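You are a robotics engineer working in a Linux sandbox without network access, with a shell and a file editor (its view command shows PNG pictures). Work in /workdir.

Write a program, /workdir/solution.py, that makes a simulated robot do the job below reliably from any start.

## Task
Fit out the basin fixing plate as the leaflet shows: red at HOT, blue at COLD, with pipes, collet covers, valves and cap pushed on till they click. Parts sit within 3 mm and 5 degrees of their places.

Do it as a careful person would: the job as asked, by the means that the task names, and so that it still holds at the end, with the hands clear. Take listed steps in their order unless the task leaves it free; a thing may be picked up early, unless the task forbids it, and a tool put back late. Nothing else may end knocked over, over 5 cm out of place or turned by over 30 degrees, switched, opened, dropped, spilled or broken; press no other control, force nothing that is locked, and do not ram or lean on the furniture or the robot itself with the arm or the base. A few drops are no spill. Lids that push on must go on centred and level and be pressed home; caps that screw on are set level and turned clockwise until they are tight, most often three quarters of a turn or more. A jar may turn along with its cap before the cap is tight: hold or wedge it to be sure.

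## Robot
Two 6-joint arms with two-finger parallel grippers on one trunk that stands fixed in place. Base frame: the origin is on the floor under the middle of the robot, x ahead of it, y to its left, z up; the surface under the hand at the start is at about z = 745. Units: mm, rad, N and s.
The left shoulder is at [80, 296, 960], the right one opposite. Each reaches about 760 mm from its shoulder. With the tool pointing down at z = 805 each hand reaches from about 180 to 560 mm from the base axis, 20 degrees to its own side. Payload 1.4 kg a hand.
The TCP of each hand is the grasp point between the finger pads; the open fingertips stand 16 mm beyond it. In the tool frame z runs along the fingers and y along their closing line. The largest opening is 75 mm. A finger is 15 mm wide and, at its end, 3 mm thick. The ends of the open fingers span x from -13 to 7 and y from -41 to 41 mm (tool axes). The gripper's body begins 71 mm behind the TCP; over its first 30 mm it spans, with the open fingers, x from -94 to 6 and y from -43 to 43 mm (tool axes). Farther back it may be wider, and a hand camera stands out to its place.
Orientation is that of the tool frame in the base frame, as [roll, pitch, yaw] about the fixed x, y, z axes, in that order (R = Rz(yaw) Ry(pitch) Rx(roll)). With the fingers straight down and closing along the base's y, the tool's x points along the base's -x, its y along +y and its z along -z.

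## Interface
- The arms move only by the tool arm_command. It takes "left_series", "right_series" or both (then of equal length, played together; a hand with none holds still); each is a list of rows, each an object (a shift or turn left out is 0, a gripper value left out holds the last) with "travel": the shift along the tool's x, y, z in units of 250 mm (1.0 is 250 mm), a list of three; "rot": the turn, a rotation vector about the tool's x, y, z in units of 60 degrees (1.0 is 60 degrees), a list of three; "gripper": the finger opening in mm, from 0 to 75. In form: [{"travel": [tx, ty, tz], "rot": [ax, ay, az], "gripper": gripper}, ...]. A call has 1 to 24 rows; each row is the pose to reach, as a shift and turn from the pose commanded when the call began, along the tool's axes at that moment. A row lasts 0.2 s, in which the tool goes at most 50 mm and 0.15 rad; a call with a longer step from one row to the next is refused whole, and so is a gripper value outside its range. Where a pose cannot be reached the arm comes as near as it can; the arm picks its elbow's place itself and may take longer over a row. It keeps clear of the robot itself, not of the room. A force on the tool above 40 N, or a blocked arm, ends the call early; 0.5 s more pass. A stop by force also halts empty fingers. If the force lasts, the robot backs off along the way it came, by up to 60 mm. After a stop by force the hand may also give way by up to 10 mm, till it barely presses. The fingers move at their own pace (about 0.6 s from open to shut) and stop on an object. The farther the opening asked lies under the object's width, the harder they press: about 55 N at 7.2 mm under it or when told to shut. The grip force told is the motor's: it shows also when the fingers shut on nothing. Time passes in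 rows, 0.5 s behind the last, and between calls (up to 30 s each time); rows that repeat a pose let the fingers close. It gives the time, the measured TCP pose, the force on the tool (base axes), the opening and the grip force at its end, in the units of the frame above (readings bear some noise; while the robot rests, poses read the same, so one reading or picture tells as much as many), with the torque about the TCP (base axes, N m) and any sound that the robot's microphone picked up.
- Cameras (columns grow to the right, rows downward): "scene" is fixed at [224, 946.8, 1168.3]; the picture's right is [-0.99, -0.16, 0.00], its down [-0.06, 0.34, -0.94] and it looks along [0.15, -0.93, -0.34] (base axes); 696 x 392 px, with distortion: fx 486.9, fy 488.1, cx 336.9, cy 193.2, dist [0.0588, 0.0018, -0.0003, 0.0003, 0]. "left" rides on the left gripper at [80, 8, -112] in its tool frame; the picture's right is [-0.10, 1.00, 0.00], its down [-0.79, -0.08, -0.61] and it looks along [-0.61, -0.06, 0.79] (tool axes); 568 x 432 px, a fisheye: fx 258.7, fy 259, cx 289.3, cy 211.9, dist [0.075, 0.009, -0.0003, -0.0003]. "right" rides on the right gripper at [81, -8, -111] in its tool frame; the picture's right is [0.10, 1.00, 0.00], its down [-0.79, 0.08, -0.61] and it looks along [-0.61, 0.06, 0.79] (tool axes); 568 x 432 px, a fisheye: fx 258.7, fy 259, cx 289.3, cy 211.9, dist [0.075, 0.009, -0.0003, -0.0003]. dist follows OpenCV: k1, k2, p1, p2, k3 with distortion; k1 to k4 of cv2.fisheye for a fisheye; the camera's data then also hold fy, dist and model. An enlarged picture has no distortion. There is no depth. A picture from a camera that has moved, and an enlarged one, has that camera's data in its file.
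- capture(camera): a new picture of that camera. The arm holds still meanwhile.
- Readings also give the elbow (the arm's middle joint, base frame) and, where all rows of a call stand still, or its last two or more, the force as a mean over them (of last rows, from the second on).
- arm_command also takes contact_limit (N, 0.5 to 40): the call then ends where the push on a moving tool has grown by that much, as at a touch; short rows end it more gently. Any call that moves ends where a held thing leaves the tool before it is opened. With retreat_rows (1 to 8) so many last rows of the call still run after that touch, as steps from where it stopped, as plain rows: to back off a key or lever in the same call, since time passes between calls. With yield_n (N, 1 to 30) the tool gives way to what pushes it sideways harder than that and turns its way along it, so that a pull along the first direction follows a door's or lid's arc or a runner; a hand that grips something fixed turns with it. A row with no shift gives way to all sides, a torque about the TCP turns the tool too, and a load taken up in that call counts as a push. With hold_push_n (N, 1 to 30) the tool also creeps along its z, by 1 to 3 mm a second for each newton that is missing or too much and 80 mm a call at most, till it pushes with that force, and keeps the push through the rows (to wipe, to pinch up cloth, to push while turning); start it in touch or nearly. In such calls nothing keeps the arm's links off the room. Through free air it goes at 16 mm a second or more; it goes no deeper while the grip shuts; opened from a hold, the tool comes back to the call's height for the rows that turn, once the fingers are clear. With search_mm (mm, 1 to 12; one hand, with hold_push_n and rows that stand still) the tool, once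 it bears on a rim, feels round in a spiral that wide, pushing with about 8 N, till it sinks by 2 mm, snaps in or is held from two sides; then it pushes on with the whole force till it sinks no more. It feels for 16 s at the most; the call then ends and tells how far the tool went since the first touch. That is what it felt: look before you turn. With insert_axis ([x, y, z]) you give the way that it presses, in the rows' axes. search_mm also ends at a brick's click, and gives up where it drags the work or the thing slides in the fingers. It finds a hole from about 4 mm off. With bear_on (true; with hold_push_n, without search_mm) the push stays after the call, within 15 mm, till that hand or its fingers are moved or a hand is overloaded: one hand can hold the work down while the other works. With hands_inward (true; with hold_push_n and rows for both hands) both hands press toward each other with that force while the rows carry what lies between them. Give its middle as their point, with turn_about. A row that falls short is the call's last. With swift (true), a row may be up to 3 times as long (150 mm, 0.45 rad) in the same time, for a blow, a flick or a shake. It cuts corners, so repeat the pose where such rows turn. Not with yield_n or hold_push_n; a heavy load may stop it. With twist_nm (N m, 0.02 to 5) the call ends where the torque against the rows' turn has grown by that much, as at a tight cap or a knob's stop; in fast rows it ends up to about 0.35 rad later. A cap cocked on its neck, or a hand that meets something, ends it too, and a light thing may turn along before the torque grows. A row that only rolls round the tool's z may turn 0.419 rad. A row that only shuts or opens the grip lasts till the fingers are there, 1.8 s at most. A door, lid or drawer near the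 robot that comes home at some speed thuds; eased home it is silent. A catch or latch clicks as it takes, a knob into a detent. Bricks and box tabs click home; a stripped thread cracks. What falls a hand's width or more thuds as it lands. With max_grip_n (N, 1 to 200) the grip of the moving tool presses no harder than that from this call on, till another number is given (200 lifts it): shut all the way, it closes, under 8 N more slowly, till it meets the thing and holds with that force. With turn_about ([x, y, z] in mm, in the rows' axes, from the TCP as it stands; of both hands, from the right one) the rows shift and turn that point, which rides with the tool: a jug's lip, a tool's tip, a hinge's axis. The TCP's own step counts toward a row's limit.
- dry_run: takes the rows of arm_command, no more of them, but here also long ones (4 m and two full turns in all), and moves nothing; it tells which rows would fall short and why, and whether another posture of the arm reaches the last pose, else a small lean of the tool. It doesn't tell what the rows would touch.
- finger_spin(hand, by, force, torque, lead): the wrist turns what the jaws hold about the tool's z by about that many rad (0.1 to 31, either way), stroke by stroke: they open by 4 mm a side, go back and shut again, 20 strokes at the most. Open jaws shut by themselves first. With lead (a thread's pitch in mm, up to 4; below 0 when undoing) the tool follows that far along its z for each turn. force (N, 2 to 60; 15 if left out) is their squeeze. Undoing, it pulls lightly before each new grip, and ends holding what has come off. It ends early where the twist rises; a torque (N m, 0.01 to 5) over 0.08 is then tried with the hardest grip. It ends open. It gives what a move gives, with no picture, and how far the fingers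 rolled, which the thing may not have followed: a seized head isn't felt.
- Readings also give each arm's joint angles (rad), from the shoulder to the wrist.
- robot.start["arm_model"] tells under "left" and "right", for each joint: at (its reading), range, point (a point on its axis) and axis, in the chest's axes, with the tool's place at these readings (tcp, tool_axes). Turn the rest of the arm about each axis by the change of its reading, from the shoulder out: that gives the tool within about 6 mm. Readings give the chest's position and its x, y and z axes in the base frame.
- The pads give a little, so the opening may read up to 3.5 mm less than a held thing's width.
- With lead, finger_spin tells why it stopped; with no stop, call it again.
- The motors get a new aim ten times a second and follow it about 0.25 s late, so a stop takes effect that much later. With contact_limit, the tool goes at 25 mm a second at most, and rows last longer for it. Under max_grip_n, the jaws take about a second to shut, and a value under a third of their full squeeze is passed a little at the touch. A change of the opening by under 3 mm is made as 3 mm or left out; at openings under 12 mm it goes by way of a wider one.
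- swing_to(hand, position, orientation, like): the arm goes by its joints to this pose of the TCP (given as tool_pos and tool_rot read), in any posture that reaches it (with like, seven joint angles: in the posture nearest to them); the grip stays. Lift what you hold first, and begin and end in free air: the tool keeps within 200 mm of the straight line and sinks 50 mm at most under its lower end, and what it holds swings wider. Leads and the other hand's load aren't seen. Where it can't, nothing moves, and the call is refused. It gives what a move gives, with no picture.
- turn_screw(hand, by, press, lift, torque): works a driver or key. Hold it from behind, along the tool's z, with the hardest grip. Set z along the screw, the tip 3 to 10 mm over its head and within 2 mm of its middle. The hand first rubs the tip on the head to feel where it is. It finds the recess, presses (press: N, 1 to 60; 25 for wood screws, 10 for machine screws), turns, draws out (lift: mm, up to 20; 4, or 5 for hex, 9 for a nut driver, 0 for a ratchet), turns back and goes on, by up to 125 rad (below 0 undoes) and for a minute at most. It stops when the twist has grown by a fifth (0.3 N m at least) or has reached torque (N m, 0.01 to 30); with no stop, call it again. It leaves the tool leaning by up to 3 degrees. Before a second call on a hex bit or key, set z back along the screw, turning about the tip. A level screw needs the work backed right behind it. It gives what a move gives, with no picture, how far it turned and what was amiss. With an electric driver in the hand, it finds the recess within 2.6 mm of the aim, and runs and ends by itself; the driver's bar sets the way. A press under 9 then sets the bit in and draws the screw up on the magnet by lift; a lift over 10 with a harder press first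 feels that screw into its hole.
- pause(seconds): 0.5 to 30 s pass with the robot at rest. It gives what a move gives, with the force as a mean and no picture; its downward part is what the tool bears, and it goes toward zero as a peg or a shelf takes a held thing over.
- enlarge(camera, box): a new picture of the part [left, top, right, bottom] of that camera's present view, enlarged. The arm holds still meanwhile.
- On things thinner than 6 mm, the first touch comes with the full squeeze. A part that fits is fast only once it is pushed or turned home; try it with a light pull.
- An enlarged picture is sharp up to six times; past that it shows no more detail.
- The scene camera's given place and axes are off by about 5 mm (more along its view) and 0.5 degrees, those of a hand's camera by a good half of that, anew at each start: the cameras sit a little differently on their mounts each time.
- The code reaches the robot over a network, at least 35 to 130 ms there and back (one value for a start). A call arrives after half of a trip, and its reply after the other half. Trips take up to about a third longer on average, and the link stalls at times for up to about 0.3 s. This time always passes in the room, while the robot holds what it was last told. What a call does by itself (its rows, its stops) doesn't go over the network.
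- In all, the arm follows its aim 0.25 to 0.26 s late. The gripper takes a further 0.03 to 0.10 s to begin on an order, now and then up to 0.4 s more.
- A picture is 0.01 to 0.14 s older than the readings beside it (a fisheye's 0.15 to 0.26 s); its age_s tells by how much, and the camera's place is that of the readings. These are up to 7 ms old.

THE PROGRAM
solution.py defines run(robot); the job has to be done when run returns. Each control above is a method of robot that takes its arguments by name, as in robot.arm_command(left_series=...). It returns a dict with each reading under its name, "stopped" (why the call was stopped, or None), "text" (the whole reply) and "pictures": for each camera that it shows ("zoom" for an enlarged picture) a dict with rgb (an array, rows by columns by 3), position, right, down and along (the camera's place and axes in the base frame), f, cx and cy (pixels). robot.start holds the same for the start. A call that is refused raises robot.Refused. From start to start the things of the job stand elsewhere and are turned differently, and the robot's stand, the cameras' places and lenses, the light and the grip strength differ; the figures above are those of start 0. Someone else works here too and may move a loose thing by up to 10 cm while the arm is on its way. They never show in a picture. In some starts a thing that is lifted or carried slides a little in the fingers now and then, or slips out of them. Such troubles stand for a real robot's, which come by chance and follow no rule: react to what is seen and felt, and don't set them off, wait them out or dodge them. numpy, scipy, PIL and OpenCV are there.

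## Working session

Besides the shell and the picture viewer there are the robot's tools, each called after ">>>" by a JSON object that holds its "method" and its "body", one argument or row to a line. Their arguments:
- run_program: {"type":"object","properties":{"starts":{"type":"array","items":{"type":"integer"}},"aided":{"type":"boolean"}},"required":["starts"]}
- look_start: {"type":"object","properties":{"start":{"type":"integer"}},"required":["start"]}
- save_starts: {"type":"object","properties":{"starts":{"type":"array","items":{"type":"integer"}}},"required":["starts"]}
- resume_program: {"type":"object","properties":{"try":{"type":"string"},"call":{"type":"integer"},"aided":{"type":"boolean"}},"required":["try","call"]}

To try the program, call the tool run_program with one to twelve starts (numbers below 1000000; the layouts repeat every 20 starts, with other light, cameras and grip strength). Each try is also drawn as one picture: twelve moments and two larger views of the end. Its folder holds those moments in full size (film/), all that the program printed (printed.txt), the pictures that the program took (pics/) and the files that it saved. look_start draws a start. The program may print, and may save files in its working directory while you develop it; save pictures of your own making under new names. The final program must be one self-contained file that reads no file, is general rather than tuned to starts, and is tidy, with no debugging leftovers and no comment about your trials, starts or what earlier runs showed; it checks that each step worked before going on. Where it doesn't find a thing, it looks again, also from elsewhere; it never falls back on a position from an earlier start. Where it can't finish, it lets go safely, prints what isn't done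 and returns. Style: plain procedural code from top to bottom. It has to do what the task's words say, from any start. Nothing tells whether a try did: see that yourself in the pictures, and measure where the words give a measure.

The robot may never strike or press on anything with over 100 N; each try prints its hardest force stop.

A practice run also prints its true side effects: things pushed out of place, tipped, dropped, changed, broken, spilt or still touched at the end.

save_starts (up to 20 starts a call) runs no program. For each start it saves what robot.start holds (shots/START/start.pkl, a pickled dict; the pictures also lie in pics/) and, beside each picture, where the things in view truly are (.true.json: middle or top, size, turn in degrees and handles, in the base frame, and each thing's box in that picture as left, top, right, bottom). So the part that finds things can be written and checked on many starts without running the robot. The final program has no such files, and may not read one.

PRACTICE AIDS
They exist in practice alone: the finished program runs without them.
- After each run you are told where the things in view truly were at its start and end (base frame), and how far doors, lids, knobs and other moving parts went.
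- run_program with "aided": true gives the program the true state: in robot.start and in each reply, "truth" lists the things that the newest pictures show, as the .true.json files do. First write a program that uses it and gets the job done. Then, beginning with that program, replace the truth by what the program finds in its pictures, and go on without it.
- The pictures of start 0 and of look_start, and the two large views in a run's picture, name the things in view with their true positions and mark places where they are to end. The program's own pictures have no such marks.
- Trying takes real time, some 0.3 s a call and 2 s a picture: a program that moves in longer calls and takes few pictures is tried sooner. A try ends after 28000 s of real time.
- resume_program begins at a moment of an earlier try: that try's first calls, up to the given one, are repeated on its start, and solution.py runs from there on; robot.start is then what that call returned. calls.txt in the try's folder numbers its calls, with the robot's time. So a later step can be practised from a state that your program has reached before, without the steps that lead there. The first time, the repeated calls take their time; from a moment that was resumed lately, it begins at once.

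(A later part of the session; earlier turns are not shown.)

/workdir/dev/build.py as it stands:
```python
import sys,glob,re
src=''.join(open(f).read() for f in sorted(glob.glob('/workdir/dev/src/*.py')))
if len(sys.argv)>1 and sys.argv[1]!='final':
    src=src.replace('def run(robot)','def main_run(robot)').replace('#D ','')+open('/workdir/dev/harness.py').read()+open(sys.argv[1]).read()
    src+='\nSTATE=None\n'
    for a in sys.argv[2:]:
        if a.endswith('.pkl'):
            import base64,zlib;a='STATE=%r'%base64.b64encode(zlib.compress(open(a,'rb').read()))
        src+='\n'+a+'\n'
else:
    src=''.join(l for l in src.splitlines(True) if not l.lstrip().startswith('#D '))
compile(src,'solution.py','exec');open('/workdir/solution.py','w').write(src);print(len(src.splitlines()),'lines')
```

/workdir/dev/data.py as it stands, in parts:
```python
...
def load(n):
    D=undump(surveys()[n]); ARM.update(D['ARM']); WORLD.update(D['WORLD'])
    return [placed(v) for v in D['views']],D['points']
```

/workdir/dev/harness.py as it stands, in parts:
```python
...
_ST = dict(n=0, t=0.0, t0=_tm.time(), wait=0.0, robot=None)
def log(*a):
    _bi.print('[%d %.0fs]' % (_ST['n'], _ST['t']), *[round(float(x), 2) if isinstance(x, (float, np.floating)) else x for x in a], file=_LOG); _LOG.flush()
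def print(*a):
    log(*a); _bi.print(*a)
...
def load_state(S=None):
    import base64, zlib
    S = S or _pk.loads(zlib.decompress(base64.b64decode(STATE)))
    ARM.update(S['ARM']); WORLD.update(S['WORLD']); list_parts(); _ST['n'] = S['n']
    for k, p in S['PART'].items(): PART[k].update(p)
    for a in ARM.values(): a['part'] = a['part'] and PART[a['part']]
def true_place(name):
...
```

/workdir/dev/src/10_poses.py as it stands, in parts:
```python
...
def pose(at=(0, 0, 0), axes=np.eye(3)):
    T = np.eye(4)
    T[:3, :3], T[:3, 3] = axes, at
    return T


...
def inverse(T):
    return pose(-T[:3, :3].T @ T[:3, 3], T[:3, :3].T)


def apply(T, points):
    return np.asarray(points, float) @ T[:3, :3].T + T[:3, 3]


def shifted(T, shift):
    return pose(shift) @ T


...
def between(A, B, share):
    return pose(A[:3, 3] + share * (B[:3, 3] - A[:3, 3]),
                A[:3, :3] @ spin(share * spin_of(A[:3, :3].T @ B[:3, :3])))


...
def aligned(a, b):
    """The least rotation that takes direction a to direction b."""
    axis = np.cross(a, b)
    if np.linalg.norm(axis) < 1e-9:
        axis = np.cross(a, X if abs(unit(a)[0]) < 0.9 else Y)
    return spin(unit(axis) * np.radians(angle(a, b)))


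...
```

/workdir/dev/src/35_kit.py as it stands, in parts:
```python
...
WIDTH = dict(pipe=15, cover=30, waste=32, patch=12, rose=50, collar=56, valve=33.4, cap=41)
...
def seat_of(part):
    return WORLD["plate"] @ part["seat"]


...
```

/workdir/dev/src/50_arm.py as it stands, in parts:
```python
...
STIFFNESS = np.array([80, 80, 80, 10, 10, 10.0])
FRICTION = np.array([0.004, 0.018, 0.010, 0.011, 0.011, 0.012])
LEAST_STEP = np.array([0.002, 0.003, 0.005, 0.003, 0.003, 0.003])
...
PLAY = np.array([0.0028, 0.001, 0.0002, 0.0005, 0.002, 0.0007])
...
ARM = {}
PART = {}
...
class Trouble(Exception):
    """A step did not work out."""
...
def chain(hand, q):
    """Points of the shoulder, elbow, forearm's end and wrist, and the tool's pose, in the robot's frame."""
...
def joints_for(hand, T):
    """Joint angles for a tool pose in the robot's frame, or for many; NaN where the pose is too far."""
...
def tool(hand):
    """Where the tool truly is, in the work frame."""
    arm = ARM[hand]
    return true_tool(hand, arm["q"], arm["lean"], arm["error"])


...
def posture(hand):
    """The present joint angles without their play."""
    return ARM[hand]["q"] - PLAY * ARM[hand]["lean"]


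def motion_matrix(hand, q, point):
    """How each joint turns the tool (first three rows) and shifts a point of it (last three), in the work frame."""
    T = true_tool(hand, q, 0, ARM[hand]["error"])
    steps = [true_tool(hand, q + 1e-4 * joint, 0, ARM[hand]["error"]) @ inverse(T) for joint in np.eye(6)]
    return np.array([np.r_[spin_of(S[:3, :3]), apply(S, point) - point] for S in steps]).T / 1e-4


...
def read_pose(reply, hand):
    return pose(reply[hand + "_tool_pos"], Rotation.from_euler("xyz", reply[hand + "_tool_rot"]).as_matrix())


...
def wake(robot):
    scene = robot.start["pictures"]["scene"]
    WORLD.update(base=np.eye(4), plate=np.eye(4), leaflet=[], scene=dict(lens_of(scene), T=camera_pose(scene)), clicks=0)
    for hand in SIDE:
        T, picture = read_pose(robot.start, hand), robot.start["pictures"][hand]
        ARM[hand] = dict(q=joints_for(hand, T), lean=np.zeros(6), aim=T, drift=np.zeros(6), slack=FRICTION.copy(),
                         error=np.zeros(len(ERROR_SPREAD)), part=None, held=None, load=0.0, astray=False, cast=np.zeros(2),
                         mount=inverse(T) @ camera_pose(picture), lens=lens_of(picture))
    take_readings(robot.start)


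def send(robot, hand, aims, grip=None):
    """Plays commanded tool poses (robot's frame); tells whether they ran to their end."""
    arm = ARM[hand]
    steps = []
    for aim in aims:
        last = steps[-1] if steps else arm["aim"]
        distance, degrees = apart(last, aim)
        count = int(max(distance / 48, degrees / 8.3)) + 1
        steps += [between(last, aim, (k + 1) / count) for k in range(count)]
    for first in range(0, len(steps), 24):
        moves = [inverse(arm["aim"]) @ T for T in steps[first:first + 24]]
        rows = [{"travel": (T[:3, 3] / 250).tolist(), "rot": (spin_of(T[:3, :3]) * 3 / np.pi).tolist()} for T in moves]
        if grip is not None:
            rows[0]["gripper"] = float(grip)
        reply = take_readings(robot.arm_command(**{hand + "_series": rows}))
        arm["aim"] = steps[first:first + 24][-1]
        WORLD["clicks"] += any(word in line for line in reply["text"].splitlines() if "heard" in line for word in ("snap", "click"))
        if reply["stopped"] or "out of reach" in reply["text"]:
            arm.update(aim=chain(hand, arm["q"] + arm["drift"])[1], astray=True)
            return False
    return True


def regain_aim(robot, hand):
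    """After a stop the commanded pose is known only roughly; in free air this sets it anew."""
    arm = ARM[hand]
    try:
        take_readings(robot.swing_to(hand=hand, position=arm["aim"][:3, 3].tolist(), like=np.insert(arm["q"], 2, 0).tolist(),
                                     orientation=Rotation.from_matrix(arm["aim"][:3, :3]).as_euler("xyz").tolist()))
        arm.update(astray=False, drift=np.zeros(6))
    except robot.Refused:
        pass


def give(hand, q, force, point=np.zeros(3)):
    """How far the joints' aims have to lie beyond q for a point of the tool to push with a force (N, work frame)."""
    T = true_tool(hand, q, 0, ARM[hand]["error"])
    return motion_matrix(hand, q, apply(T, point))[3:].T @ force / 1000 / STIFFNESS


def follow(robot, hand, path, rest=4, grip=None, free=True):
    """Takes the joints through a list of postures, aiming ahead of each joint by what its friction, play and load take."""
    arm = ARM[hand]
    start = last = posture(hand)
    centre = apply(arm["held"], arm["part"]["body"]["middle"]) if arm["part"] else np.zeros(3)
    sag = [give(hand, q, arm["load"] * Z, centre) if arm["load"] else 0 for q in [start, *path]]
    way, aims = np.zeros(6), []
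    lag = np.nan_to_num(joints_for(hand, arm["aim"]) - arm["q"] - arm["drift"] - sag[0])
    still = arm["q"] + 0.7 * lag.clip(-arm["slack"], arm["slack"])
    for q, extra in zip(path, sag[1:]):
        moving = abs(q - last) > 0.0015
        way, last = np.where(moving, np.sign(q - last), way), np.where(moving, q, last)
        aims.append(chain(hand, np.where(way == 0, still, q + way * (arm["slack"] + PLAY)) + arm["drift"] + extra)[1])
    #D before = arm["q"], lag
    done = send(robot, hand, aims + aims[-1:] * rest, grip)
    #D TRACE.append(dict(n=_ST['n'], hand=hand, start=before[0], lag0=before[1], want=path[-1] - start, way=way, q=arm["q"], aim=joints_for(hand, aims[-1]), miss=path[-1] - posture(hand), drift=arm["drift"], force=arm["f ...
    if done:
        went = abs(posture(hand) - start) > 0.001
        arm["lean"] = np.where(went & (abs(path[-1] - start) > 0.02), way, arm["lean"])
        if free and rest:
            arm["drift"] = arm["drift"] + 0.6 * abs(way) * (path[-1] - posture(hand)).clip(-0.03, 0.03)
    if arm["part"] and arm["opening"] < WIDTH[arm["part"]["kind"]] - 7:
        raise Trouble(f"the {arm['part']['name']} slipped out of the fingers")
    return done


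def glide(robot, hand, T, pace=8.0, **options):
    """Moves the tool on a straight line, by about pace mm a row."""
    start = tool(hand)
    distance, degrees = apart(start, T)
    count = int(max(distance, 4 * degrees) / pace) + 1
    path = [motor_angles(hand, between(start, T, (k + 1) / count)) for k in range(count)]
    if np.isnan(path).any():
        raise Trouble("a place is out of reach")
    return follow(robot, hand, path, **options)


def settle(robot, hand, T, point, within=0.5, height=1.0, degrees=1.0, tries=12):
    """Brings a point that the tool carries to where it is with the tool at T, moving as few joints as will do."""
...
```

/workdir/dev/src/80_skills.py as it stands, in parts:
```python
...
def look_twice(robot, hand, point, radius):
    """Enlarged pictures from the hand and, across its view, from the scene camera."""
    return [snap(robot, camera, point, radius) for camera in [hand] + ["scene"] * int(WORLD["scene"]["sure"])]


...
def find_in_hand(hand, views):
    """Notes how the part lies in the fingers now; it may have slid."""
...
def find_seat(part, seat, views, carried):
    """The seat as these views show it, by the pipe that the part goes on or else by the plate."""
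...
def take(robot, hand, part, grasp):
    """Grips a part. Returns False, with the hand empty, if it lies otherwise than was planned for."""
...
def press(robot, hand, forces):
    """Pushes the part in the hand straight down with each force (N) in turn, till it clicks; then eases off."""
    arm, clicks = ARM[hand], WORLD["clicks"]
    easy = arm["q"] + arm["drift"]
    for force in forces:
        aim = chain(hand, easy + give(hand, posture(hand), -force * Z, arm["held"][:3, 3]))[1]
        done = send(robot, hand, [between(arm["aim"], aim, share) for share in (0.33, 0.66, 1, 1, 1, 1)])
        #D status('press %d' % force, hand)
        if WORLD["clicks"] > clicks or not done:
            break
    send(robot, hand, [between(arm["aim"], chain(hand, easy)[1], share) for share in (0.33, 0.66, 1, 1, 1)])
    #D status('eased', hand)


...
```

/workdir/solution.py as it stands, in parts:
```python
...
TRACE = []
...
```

```bash
cd /workdir && cat > dev/s1.py <<'E'
exec(open('/workdir/dev/lib.py').read())
import pickle
np.set_printoptions(precision=1,suppress=True,linewidth=220)
D=pickle.load(open('/workdir/runs/017_start0/sys.pkl','rb')); R=D['R']; sg=D['sg']
q0=R[0]['aim']+sg*.04
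print(R[0].keys(),q0)
for r in R:
    j=np.delete(r['left_joint angles'],2); p=joints_for('left',read_pose(r,'left'))
    print('%-6s %5.1f'%(r['tag'],(r['aim']-q0)[0]*1000),(j-q0)*sg*1000,'lag',(r['aim']-j)*sg*1000,'pose-j',(p-j)*1000, 'dpos',read_pose(r,'left')[:3,3]-chain('left',j)[1][:3,3])
E
python3 dev/s1.py
```

```text
dict_keys(['tag', 'aim', 'time_s', 'left_tool_pos', 'left_tool_rot', 'left_contact_force', 'left_mean force', 'left_ft_torque', 'left_gripper_width', 'left_grip_force', 'left_joint angles', 'left_elbow', "left joints allow a turn about the tool's z of"]) [0.3 0.9 0.6 1.3 1.6 0.1]
back   -40.0 [-37.2 -26.3 -30.1 -28.8 -29.4 -31.8] lag [ -2.8 -13.7  -9.9 -11.2 -10.6  -8.2] pose-j [ 0.2  0.3 -1.9  0.7  1.9  0.2] dpos [0.2 0.2 0.3]
hold   -40.0 [-37.2 -26.3 -30.1 -28.8 -29.4 -31.8] lag [ -2.8 -13.7  -9.9 -11.2 -10.6  -8.2] pose-j [ 0.1  1.2 -3.5  1.5  1.9  0.1] dpos [0.3 0.2 0.3]
hold   -40.0 [-37.2 -26.3 -30.1 -28.8 -29.4 -31.8] lag [ -2.8 -13.7  -9.9 -11.2 -10.6  -8.2] pose-j [ 0.1  1.2 -3.5  1.5  1.9  0.1] dpos [0.3 0.2 0.3]
hold   -40.0 [-37.2 -26.3 -30.1 -28.8 -29.4 -31.8] lag [ -2.8 -13.7  -9.9 -11.2 -10.6  -8.2] pose-j [ 0.1  1.2 -3.5  1.5  1.9  0.1] dpos [0.3 0.2 0.3]
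up     -37.5 [-36.2 -24.3 -30.1 -28.8 -27.4 -31.8] lag [ -1.3 -13.2  -7.4  -8.7 -10.1  -5.7] pose-j [-0.1  2.4 -5.7  3.5 -0.6 -0.9] dpos [ 0.1 -0.   0.3]
up     -35.0 [-36.2 -27.3 -35.1 -32.8 -27.4 -31.8] lag [ 1.2 -7.7  0.1 -2.2 -7.6 -3.2] pose-j [ 0.1  2.5 -4.9  4.6 -0.5 -0.8] dpos [-0.3 -0.  -0. ]
up     -32.5 [-34.2 -27.3 -42.1 -35.8 -27.4 -31.8] lag [ 1.7 -5.2  9.6  3.3 -5.1 -0.7] pose-j [-0.2 -0.5 -0.5  1.1 -1.3 -0. ] dpos [-0.2 -0.1  0.3]
up     -30.0 [-34.2 -27.3 -42.1 -35.8 -27.4 -31.8] lag [ 4.2 -2.7 12.1  5.8 -2.6  1.8] pose-j [ 0.5 -0.6 -0.3  1.  -1.1  0.6] dpos [-0.3 -0.4  0.3]
up     -27.5 [-32.2 -27.3 -42.1 -35.8 -27.4 -29.8] lag [ 4.7 -0.2 14.6  8.3 -0.1  2.3] pose-j [-1.1 -0.1 -1.2  1.4 -1.  -1. ] dpos [-0.   0.5  0.3]
up     -25.0 [-30.2 -22.3 -23.1 -23.8 -25.4 -29.8] lag [ 5.2 -2.7 -1.9 -1.2  0.4  4.8] pose-j [ 0.1  5.5 -8.8  5.5  0.4  0.1] dpos [ 0.2 -0.1 -0.4]
up     -22.5 [-29.2 -22.3 -25.1 -23.8 -25.4 -29.8] lag [ 6.7 -0.2  2.6  1.3  2.9  7.3] pose-j [ 1.6  0.8 -1.8  1.1  0.6  0.5] dpos [-0.2 -0.7  0.1]
up     -20.0 [-27.2 -24.3 -30.1 -27.8 -25.4 -29.8] lag [ 7.2  4.3 10.1  7.8  5.4  9.8] pose-j [ 0.8  3.4 -7.3  5.2  0.3 -0.2] dpos [-0.1 -0.3  0.2]
up     -17.5 [-25.2 -26.3 -30.1 -27.8 -25.4 -29.8] lag [ 7.7  8.8 12.6 10.3  7.9 12.3] pose-j [ 0.3  3.9 -5.   4.3 -1.9 -0.7] dpos [-0.3 -0.4 -0.6]
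up     -15.0 [-18.2 -24.3 -30.1 -27.8 -20.4 -24.8] lag [ 3.2  9.3 15.1 12.8  5.4  9.8] pose-j [ 0.2  0.8 -2.9  2.2 -1.2  1.8] dpos [-0.2 -0.3  0.4]
up     -12.5 [-18.2 -22.3 -13.1 -13.8 -20.4 -22.8] lag [ 5.7  9.8  0.6  1.3  7.9 10.3] pose-j [ 0.6 -0.6  1.7  0.  -1.   0.1] dpos [-0.4 -0.4 -0.2]
up     -10.0 [-16.2 -20.3 -13.1 -13.8 -20.4 -20.8] lag [ 6.2 10.3  3.1  3.8 10.4 10.8] pose-j [ 0.6 -3.8  5.1 -2.3 -0.4 -0. ] dpos [-0.4 -0.2  0.5]
up      -7.5 [-15.2 -22.3 -16.1 -13.8 -20.4 -18.8] lag [ 7.7 14.8  8.6  6.3 12.9 11.3] pose-j [ 1.4 -3.8  6.6 -4.8  0.2 -0.3] dpos [-0.2 -0.6  0.2]
up      -5.0 [ -8.2 -22.3 -13.1 -11.8 -13.4 -15.8] lag [ 3.2 17.3  8.1  6.8  8.4 10.8] pose-j [-0.2 -2.   5.4 -4.1 -1.  -1.1] dpos [ 0.1 -0.  -0.4]
up      -2.5 [ -8.2 -20.3 -13.1 -11.8 -13.4 -15.8] lag [ 5.7 17.8 10.6  9.3 10.9 13.3] pose-j [-0.2 -4.   5.4 -4.1 -1.  -1.1] dpos [ 0.1 -0.   0.6]
up       0.0 [ -4.2 -12.3   4.9   4.2  -9.4 -11.8] lag [ 4.2 12.3 -4.9 -4.2  9.4 11.8] pose-j [-0.5  2.8 -3.5  2.   0.  -0.4] dpos [ 0.2  0.2 -0.5]
up       2.5 [ -4.2 -10.3   4.9   2.2  -9.4 -11.8] lag [ 6.7 12.8 -2.4  0.3 11.9 14.3] pose-j [-0.3  0.3 -0.3  1.4  0.1 -0.3] dpos [-0.2  0.3 -0.1]
up       5.0 [ -1.2 -10.3   4.9   2.2  -8.4  -8.8] lag [ 6.2 15.3  0.1  2.8 13.4 13.8] pose-j [ 0.2 -0.2  1.5  0.1  0.2  0.1] dpos [-0.2  0.  -0.3]
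up       7.5 [ 0.8 -3.3 14.9 14.2 -6.4 -6.8] lag [ 6.7 10.8 -7.4 -6.7 13.9 14.3] pose-j [ 0.   2.8 -4.5  2.1  0.3  0. ] dpos [ 0.2 -0.  -0.2]
up      10.0 [ 2.8 -1.3 14.9 14.2 -6.4 -4.8] lag [ 7.2 11.3 -4.9 -4.2 16.4 14.8] pose-j [-0.2  0.3 -2.3  0.4  0.9 -0.4] dpos [0.4 0.2 0.5]
up      12.5 [ 5.8 -1.3 14.9 14.2  2.6 -3.8] lag [ 6.7 13.8 -2.4 -1.7  9.9 16.3] pose-j [ 1.2  0.3 -1.9  0.5 -0.4  0.9] dpos [-0.  -0.7  0.4]
up      15.0 [ 7.8 -1.3 14.9 13.2  2.6 -1.8] lag [ 7.2 16.3  0.1  1.8 12.4 16.8] pose-j [-0.2  0.3 -2.   1.5 -0.2 -0.5] dpos [-0.   0.1  0.3]
up      17.5 [11.8  3.7 18.9 20.2  5.6  2.2] lag [ 5.7 13.8 -1.4 -2.7 11.9 15.3] pose-j [-1.2 -0.5  0.5  0.8 -1.8 -1.4] dpos [-0.2  0.4  0.1]
up      20.0 [12.8  3.7 16.9 20.2  5.6  3.2] lag [ 7.2 16.3  3.1 -0.2 14.4 16.8] pose-j [ 0.   0.3 -0.9 -0.6 -1.2 -0.3] dpos [ 0.2 -0.3  0.1]
up      22.5 [18.8  3.7 16.9 20.2 14.6 16.2] lag [ 3.7 18.8  5.6  2.3  7.9  6.3] pose-j [-1.5 -3.4  5.4 -4.5 -0.4 -2.4] dpos [0.4 0.6 0.3]
up      25.0 [19.8  3.7 16.9 18.2 16.6 17.2] lag [ 5.2 21.3  8.1  6.8  8.4  7.8] pose-j [-0.5 -0.6  1.5  0.5 -1.7 -0.5] dpos [-0.4  0.1 -0.2]
up      27.5 [19.8 13.7 28.9 27.2 16.6 19.2] lag [ 7.7 13.8 -1.4  0.3 10.9  8.3] pose-j [ 0.6 -1.8  4.6 -3.3 -0.5 -0.4] dpos [-0.1 -0.4 -0.3]
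up      30.0 [23.8 13.7 28.9 27.2 18.6 21.2] lag [ 6.2 16.3  1.1  2.8 11.4  8.8] pose-j [ 0.2  1.7 -2.2  0.2 -1.4  1. ] dpos [ 0.2 -0.5 -0.2]
up      32.5 [25.8 13.7 25.9 25.2 18.6 23.2] lag [ 6.7 18.8  6.6  7.3 13.9  9.3] pose-j [-0.4  4.4 -7.2  3.4 -1.2  0.4] dpos [ 0.3 -0.1 -0.2]
up      35.0 [28.8 13.7 25.9 25.2 23.6 26.2] lag [ 6.2 21.3  9.1  9.8 11.4  8.8] pose-j [ 0.8  5.7 -7.9  5.4  0.3 -0.4] dpos [-0.1 -0.3 -0.7]
up      37.5 [30.8 22.7 37.9 32.2 24.6 28.2] lag [ 6.7 14.8 -0.4  5.3 12.9  9.3] pose-j [-0.7 -1.6  1.4 -0.6 -0.6 -1.9] dpos [0.  0.3 0.4]
up      40.0 [32.8 22.7 37.9 32.2 24.6 28.2] lag [ 7.2 17.3  2.1  7.8 15.4 11.8] pose-j [-1.8 -2.1  2.3 -1.  -0.3 -1. ] dpos [0.2 0.9 0.4]
up      42.5 [39.8 29.7 46.9 46.2 35.6 33.2] lag [ 2.7 12.8 -4.4 -3.7  6.9  9.3] pose-j [-0.6  0.9 -1.6  1.1 -0.5  0.2] dpos [ 0.1  0.2 -0. ]
up      45.0 [39.8 29.7 48.9 46.2 35.6 33.2] lag [ 5.2 15.3 -3.9 -1.2  9.4 11.8] pose-j [-0.7  1.1  0.8  0.5 -0.6  0.1] dpos [-0.1  0.3 -0.7]
up      47.5 [40.8 31.7 48.9 46.2 35.6 35.2] lag [ 6.7 15.8 -1.4  1.3 11.9 12.3] pose-j [-0.4  1.5 -3.2  2.2 -0.2 -0.6] dpos [0.  0.2 0.1]
up      50.0 [42.8 31.7 48.9 46.2 35.6 36.2] lag [ 7.2 18.3  1.1  3.8 14.4 13.8] pose-j [-0.7 -0.3  0.5  0.3  0.3  0. ] dpos [0.  0.4 0. ]
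hold    50.0 [42.8 31.7 48.9 46.2 35.6 36.2] lag [ 7.2 18.3  1.1  3.8 14.4 13.8] pose-j [-0.7 -0.3  0.5  0.3  0.3  0. ] dpos [0.  0.4 0. ]
hold    50.0 [42.8 31.7 48.9 46.2 35.6 36.2] lag [ 7.2 18.3  1.1  3.8 14.4 13.8] pose-j [-0.7 -0.3  0.5  0.3  0.3  0. ] dpos [0.  0.4 0. ]
hold    50.0 [42.8 31.7 48.9 46.2 35.6 36.2] lag [ 7.2 18.3  1.1  3.8 14.4 13.8] pose-j [-0.7 -0.3  0.5  0.3  0.3  0. ] dpos [0.  0.4 0. ]
down    47.5 [40.8 31.7 48.9 46.2 35.6 36.2] lag [ 6.7 15.8 -1.4  1.3 11.9 11.3] pose-j [ 1.  -0.5  1.7 -0.8  0.2 -0.2] dpos [-0.2 -0.4 -0.2]
down    45.0 [40.8 31.7 48.9 46.2 35.6 36.2] lag [ 4.2 13.3 -3.9 -1.2  9.4  8.8] pose-j [ 0.8  0.3 -1.1  1.2  0.2 -0.4] dpos [-0.2 -0.3  0.1]
down    42.5 [40.8 36.7 56.9 51.2 37.6 36.2] lag [  1.7   5.8 -14.4  -8.7   4.9   6.3] pose-j [ 0.7 -0.2 -0.2 -1.1 -1.3  1.4] dpos [ 0.1 -0.7  0.2]
down    40.0 [40.8 36.7 56.9 49.2 37.6 36.2] lag [ -0.8   3.3 -16.9  -9.2   2.4   3.8] pose-j [ 0.2 -0.8  1.7 -0.5 -1.4  0.9] dpos [-0.3 -0.3 -0.1]
down    37.5 [39.8 36.7 56.9 51.2 35.6 36.2] lag [ -2.3   0.8 -19.4 -13.7   1.9   1.3] pose-j [ 0.   0.3 -0.8 -0.9  1.5  0.7] dpos [0.4 0.1 0.1]
down    35.0 [37.8 36.7 56.9 49.2 33.6 36.2] lag [ -2.8  -1.7 -21.9 -14.2   1.4  -1.2] pose-j [-0.3  0.3  0.2 -0.2  0.8 -1.5] dpos [ 0.1  0.3 -0.2]
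down    32.5 [37.8 36.7 63.9 51.2 33.6 36.2] lag [ -5.3  -4.2 -31.4 -18.7  -1.1  -3.7] pose-j [ 0.   4.3 -8.7  4.6  0.7 -0.4] dpos [0.3 0.  0.1]
down    30.0 [32.8 36.7 61.9 49.2 33.6 35.2] lag [ -2.8  -6.7 -31.9 -19.2  -3.6  -5.2] pose-j [ 0.3  2.4 -5.3  2.1 -0.2  0.8] dpos [ 0.2 -0.3  0.2]
down    27.5 [32.8 36.7 61.9 49.2 33.6 35.2] lag [ -5.3  -9.2 -34.4 -21.7  -6.1  -7.7] pose-j [-1.  -1.1  0.8 -0.6 -0.6 -0.4] dpos [0.1 0.4 0.3]
down    25.0 [30.8 36.7 63.9 49.2 33.6 35.2] lag [ -5.8 -11.7 -38.9 -24.2  -8.6 -10.2] pose-j [-0.1  1.1 -2.2  2.2 -0.4  0.4] dpos [-0.2  0.  -0. ]
down    22.5 [26.8 38.7 13.9 23.2 30.6 31.2] lag [ -4.3 -16.2   8.6  -0.7  -8.1  -8.7] pose-j [ 0.3  1.4 -4.9  3.5  0.5 -0.1] dpos [-0.1 -0.1  0.5]
down    20.0 [25.8 36.7 13.9 25.2 30.6 29.2] lag [ -5.8 -16.7   6.1  -5.2 -10.6  -9.2] pose-j [-0.6  3.9 -6.5  2.7  0.5  1.9] dpos [ 0.5  0.1 -0.2]
down    17.5 [25.8 36.7 14.9 25.2 30.6 29.2] lag [ -8.3 -19.2   2.6  -7.7 -13.1 -11.7] pose-j [-0.5  3.9 -6.8  3.9 -0.   0.1] dpos [ 0.2  0.2 -0.1]
down    15.0 [21.8 36.7 21.9 25.2 28.6 26.2] lag [ -6.8 -21.7  -6.9 -10.2 -13.6 -11.2] pose-j [ 0.   1.  -3.2  1.   0.5  1.4] dpos [ 0.3 -0.1  0.3]
down    12.5 [19.8 36.7 21.9 25.2 26.6 24.2] lag [ -7.3 -24.2  -9.4 -12.7 -14.1 -11.7] pose-j [ 0.2 -0.4  0.7 -1.8 -0.6 -0.3] dpos [ 0.2 -0.3  0. ]
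down    10.0 [14.8 36.7 21.9 25.2 16.6 21.2] lag [ -4.8 -26.7 -11.9 -15.2  -6.6 -11.2] pose-j [-0.3 -0.9  2.1 -1.5 -0.4  0.4] dpos [ 0.   0.1 -0.1]
down     7.5 [12.8 36.7 21.9 25.2 14.6 19.2] lag [ -5.3 -29.2 -14.4 -17.7  -7.1 -11.7] pose-j [ 0.3  1.6 -3.6  1.6  1.2  1. ] dpos [ 0.2 -0.   0.1]
down     5.0 [11.8 36.7 21.9 25.2 14.6 17.2] lag [ -6.8 -31.7 -16.9 -20.2  -9.6 -12.2] pose-j [-0.5  1.5 -2.9  1.   0.4  0.3] dpos [0.3 0.2 0. ]
down     2.5 [ 5.8 36.7 18.9 18.2  7.6 14.2] lag [ -3.3 -34.2 -16.4 -15.7  -5.1 -11.7] pose-j [ 0.8  2.5 -4.   2.7  1.6 -0.3] dpos [-0.  -0.1 -0.2]
down     0.0 [ 4.8 36.7 18.9 18.2  7.6 12.2] lag [ -4.8 -36.7 -18.9 -18.2  -7.6 -12.2] pose-j [ 0.4  0.8 -0.4  0.8  1.2  0.4] dpos [-0.1  0.  -0.3]
down    -2.5 [ 2.8 34.7 18.9 20.2  7.6 10.2] lag [ -5.3 -37.2 -21.4 -22.7 -10.1 -12.7] pose-j [ 0.4  2.5 -2.8  0.4  0.7  0.5] dpos [ 0.3 -0.2 -0.5]
down    -5.0 [-1.2 20.7 -0.1  2.2  5.6  7.2] lag [ -3.8 -25.7  -4.9  -7.2 -10.6 -12.2] pose-j [ 1.3 -2.   6.2 -4.2  0.1  1.1] dpos [-0.2 -0.6 -0.6]
down    -7.5 [-1.2 20.7 -0.1  2.2  5.6  7.2] lag [ -6.3 -28.2  -7.4  -9.7 -13.1 -14.7] pose-j [ 0.2 -1.4  4.6 -3.3 -0.2  0. ] dpos [-0.  -0.1 -0.5]
down   -10.0 [-6.2 20.7 -0.1  2.2 -1.4  3.2] lag [ -3.8 -30.7  -9.9 -12.2  -8.6 -13.2] pose-j [ 0.1 -1.6  4.2 -3.2 -0.1  1.1] dpos [ 0.  -0.1 -0.3]
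down   -12.5 [-8.2 19.7 -2.1  0.2 -2.4  2.2] lag [ -4.3 -32.2 -10.4 -12.7 -10.1 -14.7] pose-j [ 0.9  0.2  0.4 -0.1  0.  -0.9] dpos [-0.2 -0.4 -0.2]
down   -15.0 [-8.2 19.7 -2.1  0.2 -2.4  0.2] lag [ -6.8 -34.7 -12.9 -15.2 -12.6 -15.2] pose-j [ 0.2  1.5 -2.4  1.4 -0.2  0.4] dpos [ 0.  -0.2 -0.1]
down   -17.5 [-13.2   6.7 -21.1 -13.8  -6.4  -3.8] lag [ -4.3 -24.2   3.6  -3.7 -11.1 -13.7] pose-j [ 1.2  3.7 -4.4  3.1 -0.3 -0.5] dpos [-0.2 -0.6 -0.6]
down   -20.0 [-13.2   8.7 -18.1 -11.8  -6.4  -4.8] lag [ -6.8 -28.7  -1.9  -8.2 -13.6 -15.2] pose-j [-1.1  1.5 -1.6  1.4 -1.  -1.8] dpos [ 0.1  0.5 -0.3]
down   -22.5 [-15.2  10.7 -16.1 -11.8  -8.4  -6.8] lag [ -7.3 -33.2  -6.4 -10.7 -14.1 -15.7] pose-j [-0.1  1.1 -2.5  2.8  0.7 -0.7] dpos [-0.2  0.3  0.1]
down   -25.0 [-18.2   1.7 -23.1 -18.8 -11.4  -8.8] lag [ -6.8 -26.7  -1.9  -6.2 -13.6 -16.2] pose-j [ 0.3  2.4 -2.8  1.5 -0.2 -0.3] dpos [ 0.  -0.2 -0.4]
down   -27.5 [-20.2  -0.3 -27.1 -20.8 -11.4 -11.8] lag [ -7.3 -27.2  -0.4  -6.7 -16.1 -15.7] pose-j [-0.7  0.1  0.6 -1.4 -1.3 -1.2] dpos [ 0.3  0.1 -0.1]
down   -30.0 [-25.2   1.7 -23.1 -20.8 -22.4 -20.8] lag [ -4.8 -31.7  -6.9  -9.2  -7.6  -9.2] pose-j [ 0.8 -1.   2.6 -0.5  1.1 -0.3] dpos [-0.4 -0.1 -0.2]
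down   -32.5 [-29.2   3.7 -20.1 -18.8 -23.4 -25.8] lag [ -3.3 -36.2 -12.4 -13.7  -9.1  -6.7] pose-j [ 0.8 -1.5  2.9 -1.2  0.8  0.9] dpos [-0.3 -0.2 -0. ]
down   -35.0 [-32.2 -10.3 -35.1 -30.8 -27.4 -25.8] lag [ -2.8 -24.7   0.1  -4.2  -7.6  -9.2] pose-j [ 1.1 -0.5  0.4  0.2  0.4 -1.8] dpos [-0.2 -0.3  0.1]
down   -37.5 [-32.2 -10.3 -34.1 -28.8 -27.4 -27.8] lag [ -5.3 -27.2  -3.4  -8.7 -10.1  -9.7] pose-j [-0.2 -0.6  0.7 -1.   0.  -1. ] dpos [0.2 0.1 0.1]
down   -40.0 [-34.2  -7.3 -28.1 -27.8 -29.4 -29.8] lag [ -5.8 -32.7 -11.9 -12.2 -10.6 -10.2] pose-j [-0.4 -1.4  2.4  0.2  1.3 -1.2] dpos [-0.3  0.6  0. ]
rev     20.0 [18.8 -5.3  2.9  4.2  7.6  7.2] lag [ 1.2 25.3 17.1 15.8 12.4 12.8] pose-j [ 0.2 -0.6  2.4 -2.8  0.6  1.2] dpos [ 0.3 -0.1 -0.3]
rev    -20.0 [-22.2  -5.3 -16.1 -11.8 -15.4 -10.8] lag [  2.2 -14.7  -3.9  -8.2  -4.6  -9.2] pose-j [ 1.   2.6 -6.1  4.5  0.5 -0.7] dpos [-0.2 -0.3  0.3]
rev     25.0 [23.8  3.7 14.9 16.2 14.6 10.2] lag [ 1.2 21.3 10.1  8.8 10.4 14.8] pose-j [ 0.4  2.1 -6.1  3.5  0.6  0.6] dpos [ 0.1 -0.2  0.5]
rev    -25.0 [-27.2   1.7 -16.1 -14.8 -16.4 -17.8] lag [  2.2 -26.7  -8.9 -10.2  -8.6  -7.2] pose-j [-0.6 -2.1  4.7 -2.5 -0.7  0.1] dpos [-0.1  0.2 -0.2]
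rev     30.0 [28.8  3.7  6.9 13.2 18.6 17.2] lag [ 1.2 26.3 23.1 16.8 11.4 12.8] pose-j [ 0.7  2.  -4.8  2.7  1.1 -0.3] dpos [ 0.1 -0.2  0.3]
rev    -30.0 [-30.2   5.7  -2.1  -0.8 -20.4 -15.8] lag [  0.2 -35.7 -27.9 -29.2  -9.6 -14.2] pose-j [-1.1 -1.7  1.9 -1.3  0.9  0.6] dpos [0.2 0.6 0.3]
rev     35.0 [35.8 20.7 39.9 30.2 23.6 24.2] lag [-0.8 14.3 -4.9  4.8 11.4 10.8] pose-j [ 0.2  2.6 -4.6  3.9 -2.2 -1. ] dpos [-0.3 -0.3 -0.1]
rev    -35.0 [-39.2  -5.3 -28.1 -21.8 -25.4 -24.8] lag [  4.2 -29.7  -6.9 -13.2  -9.6 -10.2] pose-j [ 0.1 -4.5  9.9 -5.5 -0.9  0.1] dpos [-0.4 -0.1 -0.4]
rev     40.0 [44.8 19.7 20.9 27.2 26.6 26.2] lag [-4.8 20.3 19.1 12.8 13.4 13.8] pose-j [-0.8  1.8 -4.8  2.5 -0.5  0.2] dpos [0.3 0.2 0.4]
rev    -40.0 [-44.2 -17.3 -40.1 -34.8 -27.4 -29.8] lag [  4.2 -22.7   0.1  -5.2 -12.6 -10.2] pose-j [ 0.4 -3.4  7.  -4.5  0.2  0.5] dpos [-0.2 -0.2 -0.2]
rev     50.0 [53.8 22.7 21.9 39.2 37.6 35.2] lag [-3.8 27.3 28.1 10.8 12.4 14.8] pose-j [-0.9  1.2 -1.  -0.4  0.9  0.2] dpos [ 0.5  0.4 -0.3]
rev    -50.0 [-56.2 -31.3 -61.1 -49.8 -41.4 -39.8] lag [  6.2 -18.7  11.1  -0.2  -8.6 -10.2] pose-j [ 0.5  1.5 -2.9  2.5 -0.2  0.1] dpos [-0.2 -0.2  0. ]
rev     30.0 [35.8 15.7 25.9 28.2 21.6 19.2] lag [-5.8 14.3  4.1  1.8  8.4 10.8] pose-j [-0.9 -1.7  3.6 -2.9  0.2  0.3] dpos [ 0.3  0.4 -0.1]
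rev    -30.0 [-32.2   8.7 -11.1  -9.8 -22.4 -17.8] lag [  2.2 -38.7 -18.9 -20.2  -7.6 -12.2] pose-j [-0.3 -0.2 -0.8  0.9 -0.3 -0.4] dpos [-0.   0.1  0.3]
rev     30.0 [28.8  8.7 16.9 23.2 18.6 16.2] lag [ 1.2 21.3 13.1  6.8 11.4 13.8] pose-j [ 0.5 -1.7  3.7 -2.4 -2.  -1.2] dpos [-0.2 -0.5 -0.1]
rev    -30.0 [-32.2  -5.3 -30.1 -25.8 -22.4 -20.8] lag [  2.2 -24.7   0.1  -4.2  -7.6  -9.2] pose-j [ 0.8 -0.7  0.7  1.1  1.9  1.5] dpos [-0.4 -0.   0.1]
ramp1   40.0 [42.8 12.7 13.9 25.2 28.6 26.2] lag [-2.8 27.3 26.1 14.8 11.4 13.8] pose-j [ 0.3  0.8  0.2 -0.3 -0.1  1.3] dpos [-0.  -0.2 -0.4]
ramp1  -50.0 [-53.2 -19.3 -44.1 -40.8 -37.4 -38.8] lag [  3.2 -30.7  -5.9  -9.2 -12.6 -11.2] pose-j [-0.8 -0.7  1.8 -3.   0.3  0.7] dpos [ 0.5  0.3 -0.1]
ramp1   40.0 [46.8 24.7 44.9 32.2 31.6 31.2] lag [-6.8 15.3 -4.9  7.8  8.4  8.8] pose-j [-1.1 -1.   1.  -1.1 -0.6 -0.8] dpos [0.3 0.4 0.3]
ramp1  -50.0 [-55.2  -5.3  -9.1 -21.8 -41.4 -41.8] lag [  5.2 -44.7 -40.9 -28.2  -8.6  -8.2] pose-j [ 0.6  0.1  1.  -1.   0.2  0.4] dpos [-0.  -0.3 -0.3]
ramp2   40.0 [42.8 26.7 39.9 27.2 33.6 31.2] lag [-2.8 13.3  0.1 12.8  6.4  8.8] pose-j [-0.8 -3.8  5.3 -4.4  0.1  1.5] dpos [0.3 0.2 0.5]
ramp2  -50.0 [-51.2 -20.3 -39.1 -37.8 -41.4 -36.8] lag [  1.2 -29.7 -10.9 -12.2  -8.6 -13.2] pose-j [-0.2 -1.1 -0.3 -1.6  2.   0.2] dpos [0.5 0.3 0.6]
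ramp2   40.0 [40.8 19.7 23.9 28.2 26.6 29.2] lag [-0.8 20.3 16.1 11.8 13.4 10.8] pose-j [-0.6 -4.6  7.9 -4.8  0.2 -1.7] dpos [0.  0.4 0.2]
ramp2  -50.0 [-49.2 -17.3 -40.1 -40.8 -37.4 -38.8] lag [ -0.8 -32.7  -9.9  -9.2 -12.6 -11.2] pose-j [-0.7  0.1 -1.   1.   0.  -0.1] dpos [0.  0.4 0.2]
ramp4   40.0 [37.8 17.7 20.9 27.2 33.6 26.2] lag [ 2.2 22.3 19.1 12.8  6.4 13.8] pose-j [-0.5  0.6  0.3  0.3 -0.1  0.5] dpos [-0.   0.2 -0.4]
ramp4  -50.0 [-46.2 -14.3 -30.1 -27.8 -37.4 -36.8] lag [ -3.8 -35.7 -19.9 -22.2 -12.6 -13.2] pose-j [-0.   2.6 -4.9  3.3 -1.   1.4] dpos [-0.  -0.2  0. ]
ramp4   40.0 [37.8 13.7 16.9 28.2 30.6 29.2] lag [ 2.2 26.3 23.1 11.8  9.4 10.8] pose-j [-0.1  1.2 -1.2 -0.1  0.1 -1.1] dpos [ 0.2  0.  -0.2]
ramp4  -50.0 [-46.2 -19.3 -37.1 -37.8 -41.4 -38.8] lag [ -3.8 -30.7 -12.9 -12.2  -8.6 -11.2] pose-j [-0.4  1.2 -0.7 -0.4  0.2  0.1] dpos [ 0.3  0.2 -0.3]
ramp8   40.0 [32.8 17.7 20.9 25.2 26.6 28.2] lag [ 7.2 22.3 19.1 14.8 13.4 11.8] pose-j [ 0.6 -1.4  4.7 -1.7  0.1 -0.5] dpos [-0.4 -0.1 -0.5]
ramp8  -50.0 [-46.2 -15.3 -30.1 -32.8 -44.4 -41.8] lag [ -3.8 -34.7 -19.9 -17.2  -5.6  -8.2] pose-j [ 0.3 -0.5  2.1 -1.4  1.1  0.1] dpos [ 0.   0.  -0.3]
ramp8   40.0 [33.8 20.7 28.9 32.2 30.6 29.2] lag [ 6.2 19.3 11.1  7.8  9.4 10.8] pose-j [ 0.6 -1.4  2.8 -1.5  0.4 -0.5] dpos [-0.2 -0.2 -0. ]
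ramp8  -50.0 [-48.2 -14.3 -30.1 -30.8 -43.4 -39.8] lag [ -1.8 -35.7 -19.9 -19.2  -6.6 -10.2] pose-j [ 0.3  3.7 -7.1  4.5 -0.4 -0. ] dpos [ 0.  -0.2  0.1]
ramp16  40.0 [33.8 27.7 35.9 34.2 28.6 24.2] lag [ 6.2 12.3  4.1  5.8 11.4 15.8] pose-j [ 0.1 -2.2  4.5 -3.5  1.3  1.2] dpos [ 0.1  0.1 -0.1]
ramp16 -50.0 [-44.2  -7.3 -25.1 -27.8 -37.4 -34.8] lag [ -5.8 -42.7 -24.9 -22.2 -12.6 -15.2] pose-j [ 0.3  3.1 -3.   2.9  1.  -0.2] dpos [-0.2  0.1 -0.8]
ramp16  40.0 [32.8 19.7 32.9 28.2 26.6 26.2] lag [ 7.2 20.3  7.1 11.8 13.4 13.8] pose-j [ 0.1  1.3 -4.4  2.6  0.3 -1.1] dpos [0.1 0.  0.5]
ramp16 -50.0 [-48.2 -12.3 -30.1 -34.8 -46.4 -39.8] lag [ -1.8 -37.7 -19.9 -15.2  -3.6 -10.2] pose-j [ 0.3 -0.3  0.3  1.1  1.7 -0. ] dpos [-0.3  0.2  0. ]
ring     0.0 [-1.2 -1.3 25.9 11.2  2.6 -1.8] lag [  1.2   1.3 -25.9 -11.2  -2.6   1.8] pose-j [ 1.4 -1.8  4.9 -4.4 -1.  -0.2] dpos [-0.  -0.9 -0.3]
ring     5.0 [ 4.8  5.7  7.9 11.2  5.6  3.2] lag [ 0.2 -0.7 -2.9 -6.2 -0.6  1.8] pose-j [-0.7  2.2 -6.4  3.1 -0.2  0. ] dpos [0.4 0.2 0.6]
ring    -5.0 [ -8.2   5.7 -11.1  -4.8  -8.4  -6.8] lag [  3.2 -10.7   6.1  -0.2   3.4   1.8] pose-j [ 1.2  1.4 -5.6  2.6  1.2 -0.5] dpos [ 0.2 -0.4  0.8]
ring     2.0 [-1.2  8.7 -7.1  2.2  2.6  0.2] lag [ 3.2 -6.7  9.1 -0.2 -0.6  1.8] pose-j [ 0.8 -1.7  4.5 -3.1 -0.7  0.9] dpos [-0.2 -0.5 -0.4]
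ring     0.0 [-2.2  8.7  2.9  4.2 -2.4 -1.8] lag [ 2.2 -8.7 -2.9 -4.2  2.4  1.8] pose-j [-0.  -1.4  3.8 -1.9 -0.  -0. ] dpos [-0.2  0.1 -0.3]
ring     8.0 [ 7.8  8.7 -0.1  6.2  9.6  7.2] lag [ 0.2 -0.7  8.1  1.8 -1.6  0.8] pose-j [-0.4 -0.7  4.1 -2.2 -0.8 -0.6] dpos [-0.1  0.1 -0.7]
ring2    0.0 [-1.2 12.7 -0.1  2.2  0.6 -1.8] lag [  1.2 -12.7   0.1  -2.2  -0.6   1.8] pose-j [-0.1  1.6 -3.9  2.  -1.3  0. ] dpos [ 0.1 -0.2  0.2]
ring2    5.0 [ 4.8 17.7 -0.1  6.2  4.6  3.2] lag [  0.2 -12.7   5.1  -1.2   0.4   1.8] pose-j [-0.4 -1.  -0.1 -1.  -0.1  0.6] dpos [0.3 0.  0.5]
ring2   -5.0 [-6.2  6.7 -6.1 -0.8 -8.4 -6.8] lag [  1.2 -11.7   1.1  -4.2   3.4   1.8] pose-j [ 0.7  2.  -4.1  2.6  0.9 -1. ] dpos [ 0.  -0.1  0.1]
ring2    2.0 [-1.2 12.7 -0.1  0.2  0.6  0.2] lag [  3.2 -10.7   2.1   1.8   1.4   1.8] pose-j [ 1.1 -1.5  3.7 -2.4  0.8 -1.8] dpos [-0.1 -0.3 -0.2]
ring2    0.0 [ 0.8  3.7 -0.1  2.2 -1.4 -3.8] lag [-0.8 -3.7  0.1 -2.2  1.4  3.8] pose-j [-0.5 -0.3  2.4 -0.6 -1.   1.4] dpos [-0.2  0.1 -0.5]
ring2    8.0 [ 5.8 12.7 11.9  7.2  7.6  7.2] lag [ 2.2 -4.7 -3.9  0.8  0.4  0.8] pose-j [ 1.2  0.8 -2.9  1.1 -0.6  0.6] dpos [-0.  -0.8  0.4]
```

```bash
cd /workdir && python3 - <<'E'
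p='dev/src/50_arm.py'; s=open(p).read()
old=s[s.index("def follow(robot"):s.index("def glide(robot")]
new='''def follow(robot, hand, path, rest=4, grip=None, free=True):
    """Takes the joints through a list of postures, aiming ahead of each joint by what its friction, play and load take.

    After a move through free air it notes how far each joint trailed in the direction in which it went.
    """
    arm = ARM[hand]
    start = last = posture(hand)
    centre = apply(arm["held"], arm["part"]["body"]["middle"]) if arm["part"] else np.zeros(3)
    sag = [give(hand, q, arm["load"] * Z, centre) if arm["load"] else 0 for q in [start, *path]]
    way, aims, middle = np.zeros(6), [], arm["trail"].mean(0)
    lag = np.nan_to_num(joints_for(hand, arm["aim"]) - arm["q"] - sag[0])
    still = arm["q"] + middle + 0.6 * (lag.clip(*arm["trail"]) - middle)
    for q, extra in zip(path, sag[1:]):
        moving = abs(q - last) > 0.0015
        way, last = np.where(moving, np.sign(q - last), way), np.where(moving, q, last)
        aims.append(chain(hand, np.where(way == 0, still, q + way * PLAY + np.where(way < 0, *arm["trail"])) + extra)[1])
    #D before = arm["q"], lag
    done = send(robot, hand, aims + aims[-1:] * rest, grip)
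    #D TRACE.append(dict(n=_ST['n'], hand=hand, start=before[0], lag0=before[1], want=path[-1] - start, way=way, q=arm["q"], aim=joints_for(hand, aims[-1]), miss=path[-1] - posture(hand), trail=arm["trail"].copy(), force=arm["force"], done=done, free=free, rest=rest, rows=len(path), part=arm["part"] and arm["part"]["kind"], unit=give(hand, path[-1], Z, centre), load=arm["load"]))
    if done:
        went = way * (posture(hand) - start) > 0.0015
        arm["lean"] = np.where(went & (abs(path[-1] - start) > 0.02), way, arm["lean"])
        if free and rest:
            miss = (path[-1] - posture(hand)).clip(-0.03, 0.03)
            arm["trail"] = arm["trail"] + np.array([way < 0, way > 0]) * np.where(went, 0.5 * miss, 0.6 * miss + way * LEAST_STEP / 2)
    if arm["part"] and arm["opening"] < WIDTH[arm["part"]["kind"]] - 7:
        raise Trouble(f"the {arm['part']['name']} slipped out of the fingers")
    return done


'''
s=s.replace(old,new)
s=s.replace("FRICTION = np.array([0.004, 0.018, 0.010, 0.011, 0.011, 0.012])","TRAIL = np.array([[-4, -26, -12, -11, -10, -11], [4, 18, 9, 10, 10, 11]]) / 1000")
s=s.replace("drift=np.zeros(6), slack=FRICTION.copy(),","trail=TRAIL.copy(),")
s=s.replace('arm["q"] + arm["drift"])[1], astray=True','arm["q"] + arm["trail"].mean(0))[1], astray=True')
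s=s.replace('arm.update(astray=False, drift=np.zeros(6))','arm["astray"] = False')
open(p,'w').write(s)
p='dev/src/80_skills.py'; s=open(p).read()
s=s.replace('arm["q"] + arm["drift"]','arm["q"] + arm["trail"].mean(0)')
open(p,'w').write(s)
p='dev/harness.py'; s=open(p).read()
s=s.replace("    for a in ARM.values(): a['part'] = a['part'] and PART[a['part']]","    for a in ARM.values(): a['part'] = a['part'] and PART[a['part']]; a.setdefault('trail', TRAIL.copy())")
open(p,'w').write(s)
E
grep -n "drift\|FRICTION\|slack" dev/src/*.py
cat > dev/x4.py <<'E'
def dev_run(robot):
    load_state(); hand='left'; arm=ARM[hand]; part=arm['part']; body=part['body']
    goal=pose(seat_of(part)[:3,3],aligned((tool(hand)@arm['held'])[:3,2],Z)@(tool(hand)@arm['held'])[:3,:3]); up=22
    def push(F,rows=4):
        easy=arm['easy']; aim=chain(hand,easy+give(hand,easy,np.array(F,float),arm['held'][:3,3]))[1]
        send(robot,hand,[between(arm['aim'],aim,s) for s in (.33,.66,1)]+[aim]*rows)
    def look(tag):
        views=look_twice(robot,hand,apply(goal,(up+body['middle'][2])*Z),65); find_in_hand(hand,views)
        seat=find_seat(part,goal,views,(body,tool(hand)@arm['held'])); log('LOOK',tag,(tool(hand)@arm['held'])[:3,3]-apply(seat,up*Z)); return seat
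    for off in OFFS:
        above=goal@pose((up+10)*Z)@inverse(arm['held']); glide(robot,hand,shifted(tool(hand),(goal[2,3]+up+10-(tool(hand)@arm['held'])[2,3])*Z),pace=5,free=False)
        settle(robot,hand,above,apply(goal,(up+10)*Z),2,2,1.5,tries=4)
        seat=look('hover'); mouth=apply(seat,up*Z)
        stroke=motion_matrix(hand,posture(hand),mouth)[3:,1]; start=mouth+3.5*stroke/stroke[2]+(*off,0)
        ok=settle(robot,hand,pose(start,seat[:3,:3])@inverse(arm['held']),start,.5,2,2)
        rel=lambda:(tool(hand)@arm['held'])[:3,3]-mouth
        log('OFF',off,ok,rel())
        step=9/-stroke[2]*np.eye(6)[1]
        follow(robot,hand,[posture(hand)+step*s for s in np.linspace(.2,1,5)],free=False); log('  touch',rel(),arm['force'])
        if rel()[2]>-4:
            look('touch'); arm['easy']=arm['q']+arm['trail'].mean(0)
            for f in (6,9,12):
                push((0,0,-f)); log('  push',f,rel(),arm['force'])
                if rel()[2]<-7: break
            push((0,0,0)); log('  eased',rel())
E
python3 dev/build.py dev/x4.py runs/016_start0/state_over_red_pipe_60.pkl "OFFS=[(0,0),(1,0),(-1,0),(0,1),(0,-1),(2,0),(-2,0),(0,2),(0,-2)]"
```

```text
1836 lines
```

>>> {"method": "resume_program", "body": {
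  "try": "016_start0",
  "call": 60
}}

```text
start 0: the program ran to its end; ended at 373 s after 134 calls; force stops 0; side effects: tails hot is still touched; picture: runs/018_start0/film.png
truly, at the start (base frame, mm): chrome pipe rose middle [493.0, 310.0, 763.0], turned -81.0 degrees; chrome pipe rose middle [408.0, 193.0, 763.0], turned -177.0 degrees; moisture board patch middle [590.0, 360.0, 779.0], turned -90.0 degrees; waste pipe collar middle [441.0, -110.0, 762.0], turned 96.0 degrees; hot tail pipe middle [480.0, 260.0, 807.0], turned -90.0 degrees; hot collet cover middle [461.0, -200.0, 762.0], turned -144.0 degrees; hot stop valve middle [347.0, 352.0, 763.0], turned -94.0 degrees; cold tail pipe middle [595.0, -120.0, 807.0], turned -90.0 degrees; cold collet cover middle [298.0, 201.0, 750.0], turned -66.0 degrees; cold stop valve middle [504.0, -308.0, 771.0], turned -58.0 degrees; waste tail pipe middle [608.0, -161.0, 773.0], turned -116.0 degrees; waste test cap middle [567.0, -249.0, 767.0], turned 144.0 degrees; basin fixing plate middle [530.0, 70.0, 798.0], turned -90.0 degrees; basin tails board middle [510.0, 70.0, 762.0], turned -90.0 degrees
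truly, at the end (base frame, mm): chrome pipe rose middle [493.0, 310.0, 763.0], turned -81.0 degrees; chrome pipe rose middle [408.0, 193.0, 763.0], turned -177.0 degrees; moisture board patch middle [590.0, 360.0, 779.0], turned -90.0 degrees; waste pipe collar middle [441.0, -110.0, 762.0], turned 96.0 degrees; hot tail pipe middle [530.0, 140.0, 841.0], turned -105.0 degrees; hot collet cover middle [461.0, -200.0, 762.0], turned -144.0 degrees; hot stop valve middle [347.0, 352.0, 763.0], turned -94.0 degrees; cold tail pipe middle [595.0, -120.0, 807.0], turned -90.0 degrees; cold collet cover middle [298.0, 201.0, 750.0], turned -66.0 degrees; cold stop valve middle [504.0, -308.0, 771.0], turned -58.0 degrees; waste tail pipe middle [608.0, -161.0, 773.0], turned -116.0 degrees; waste test cap middle [567.0, -249.0, 767.0], turned 144.0 degrees; basin fixing plate middle [530.0, 70.0, 798.0], turned -90.0 degrees; basin tails board middle [510.0, 70.0, 762.0], turned -90.0 degrees; basin leaflet middle [773.0, 44.0, 878.0], turned -91.0 degrees
```

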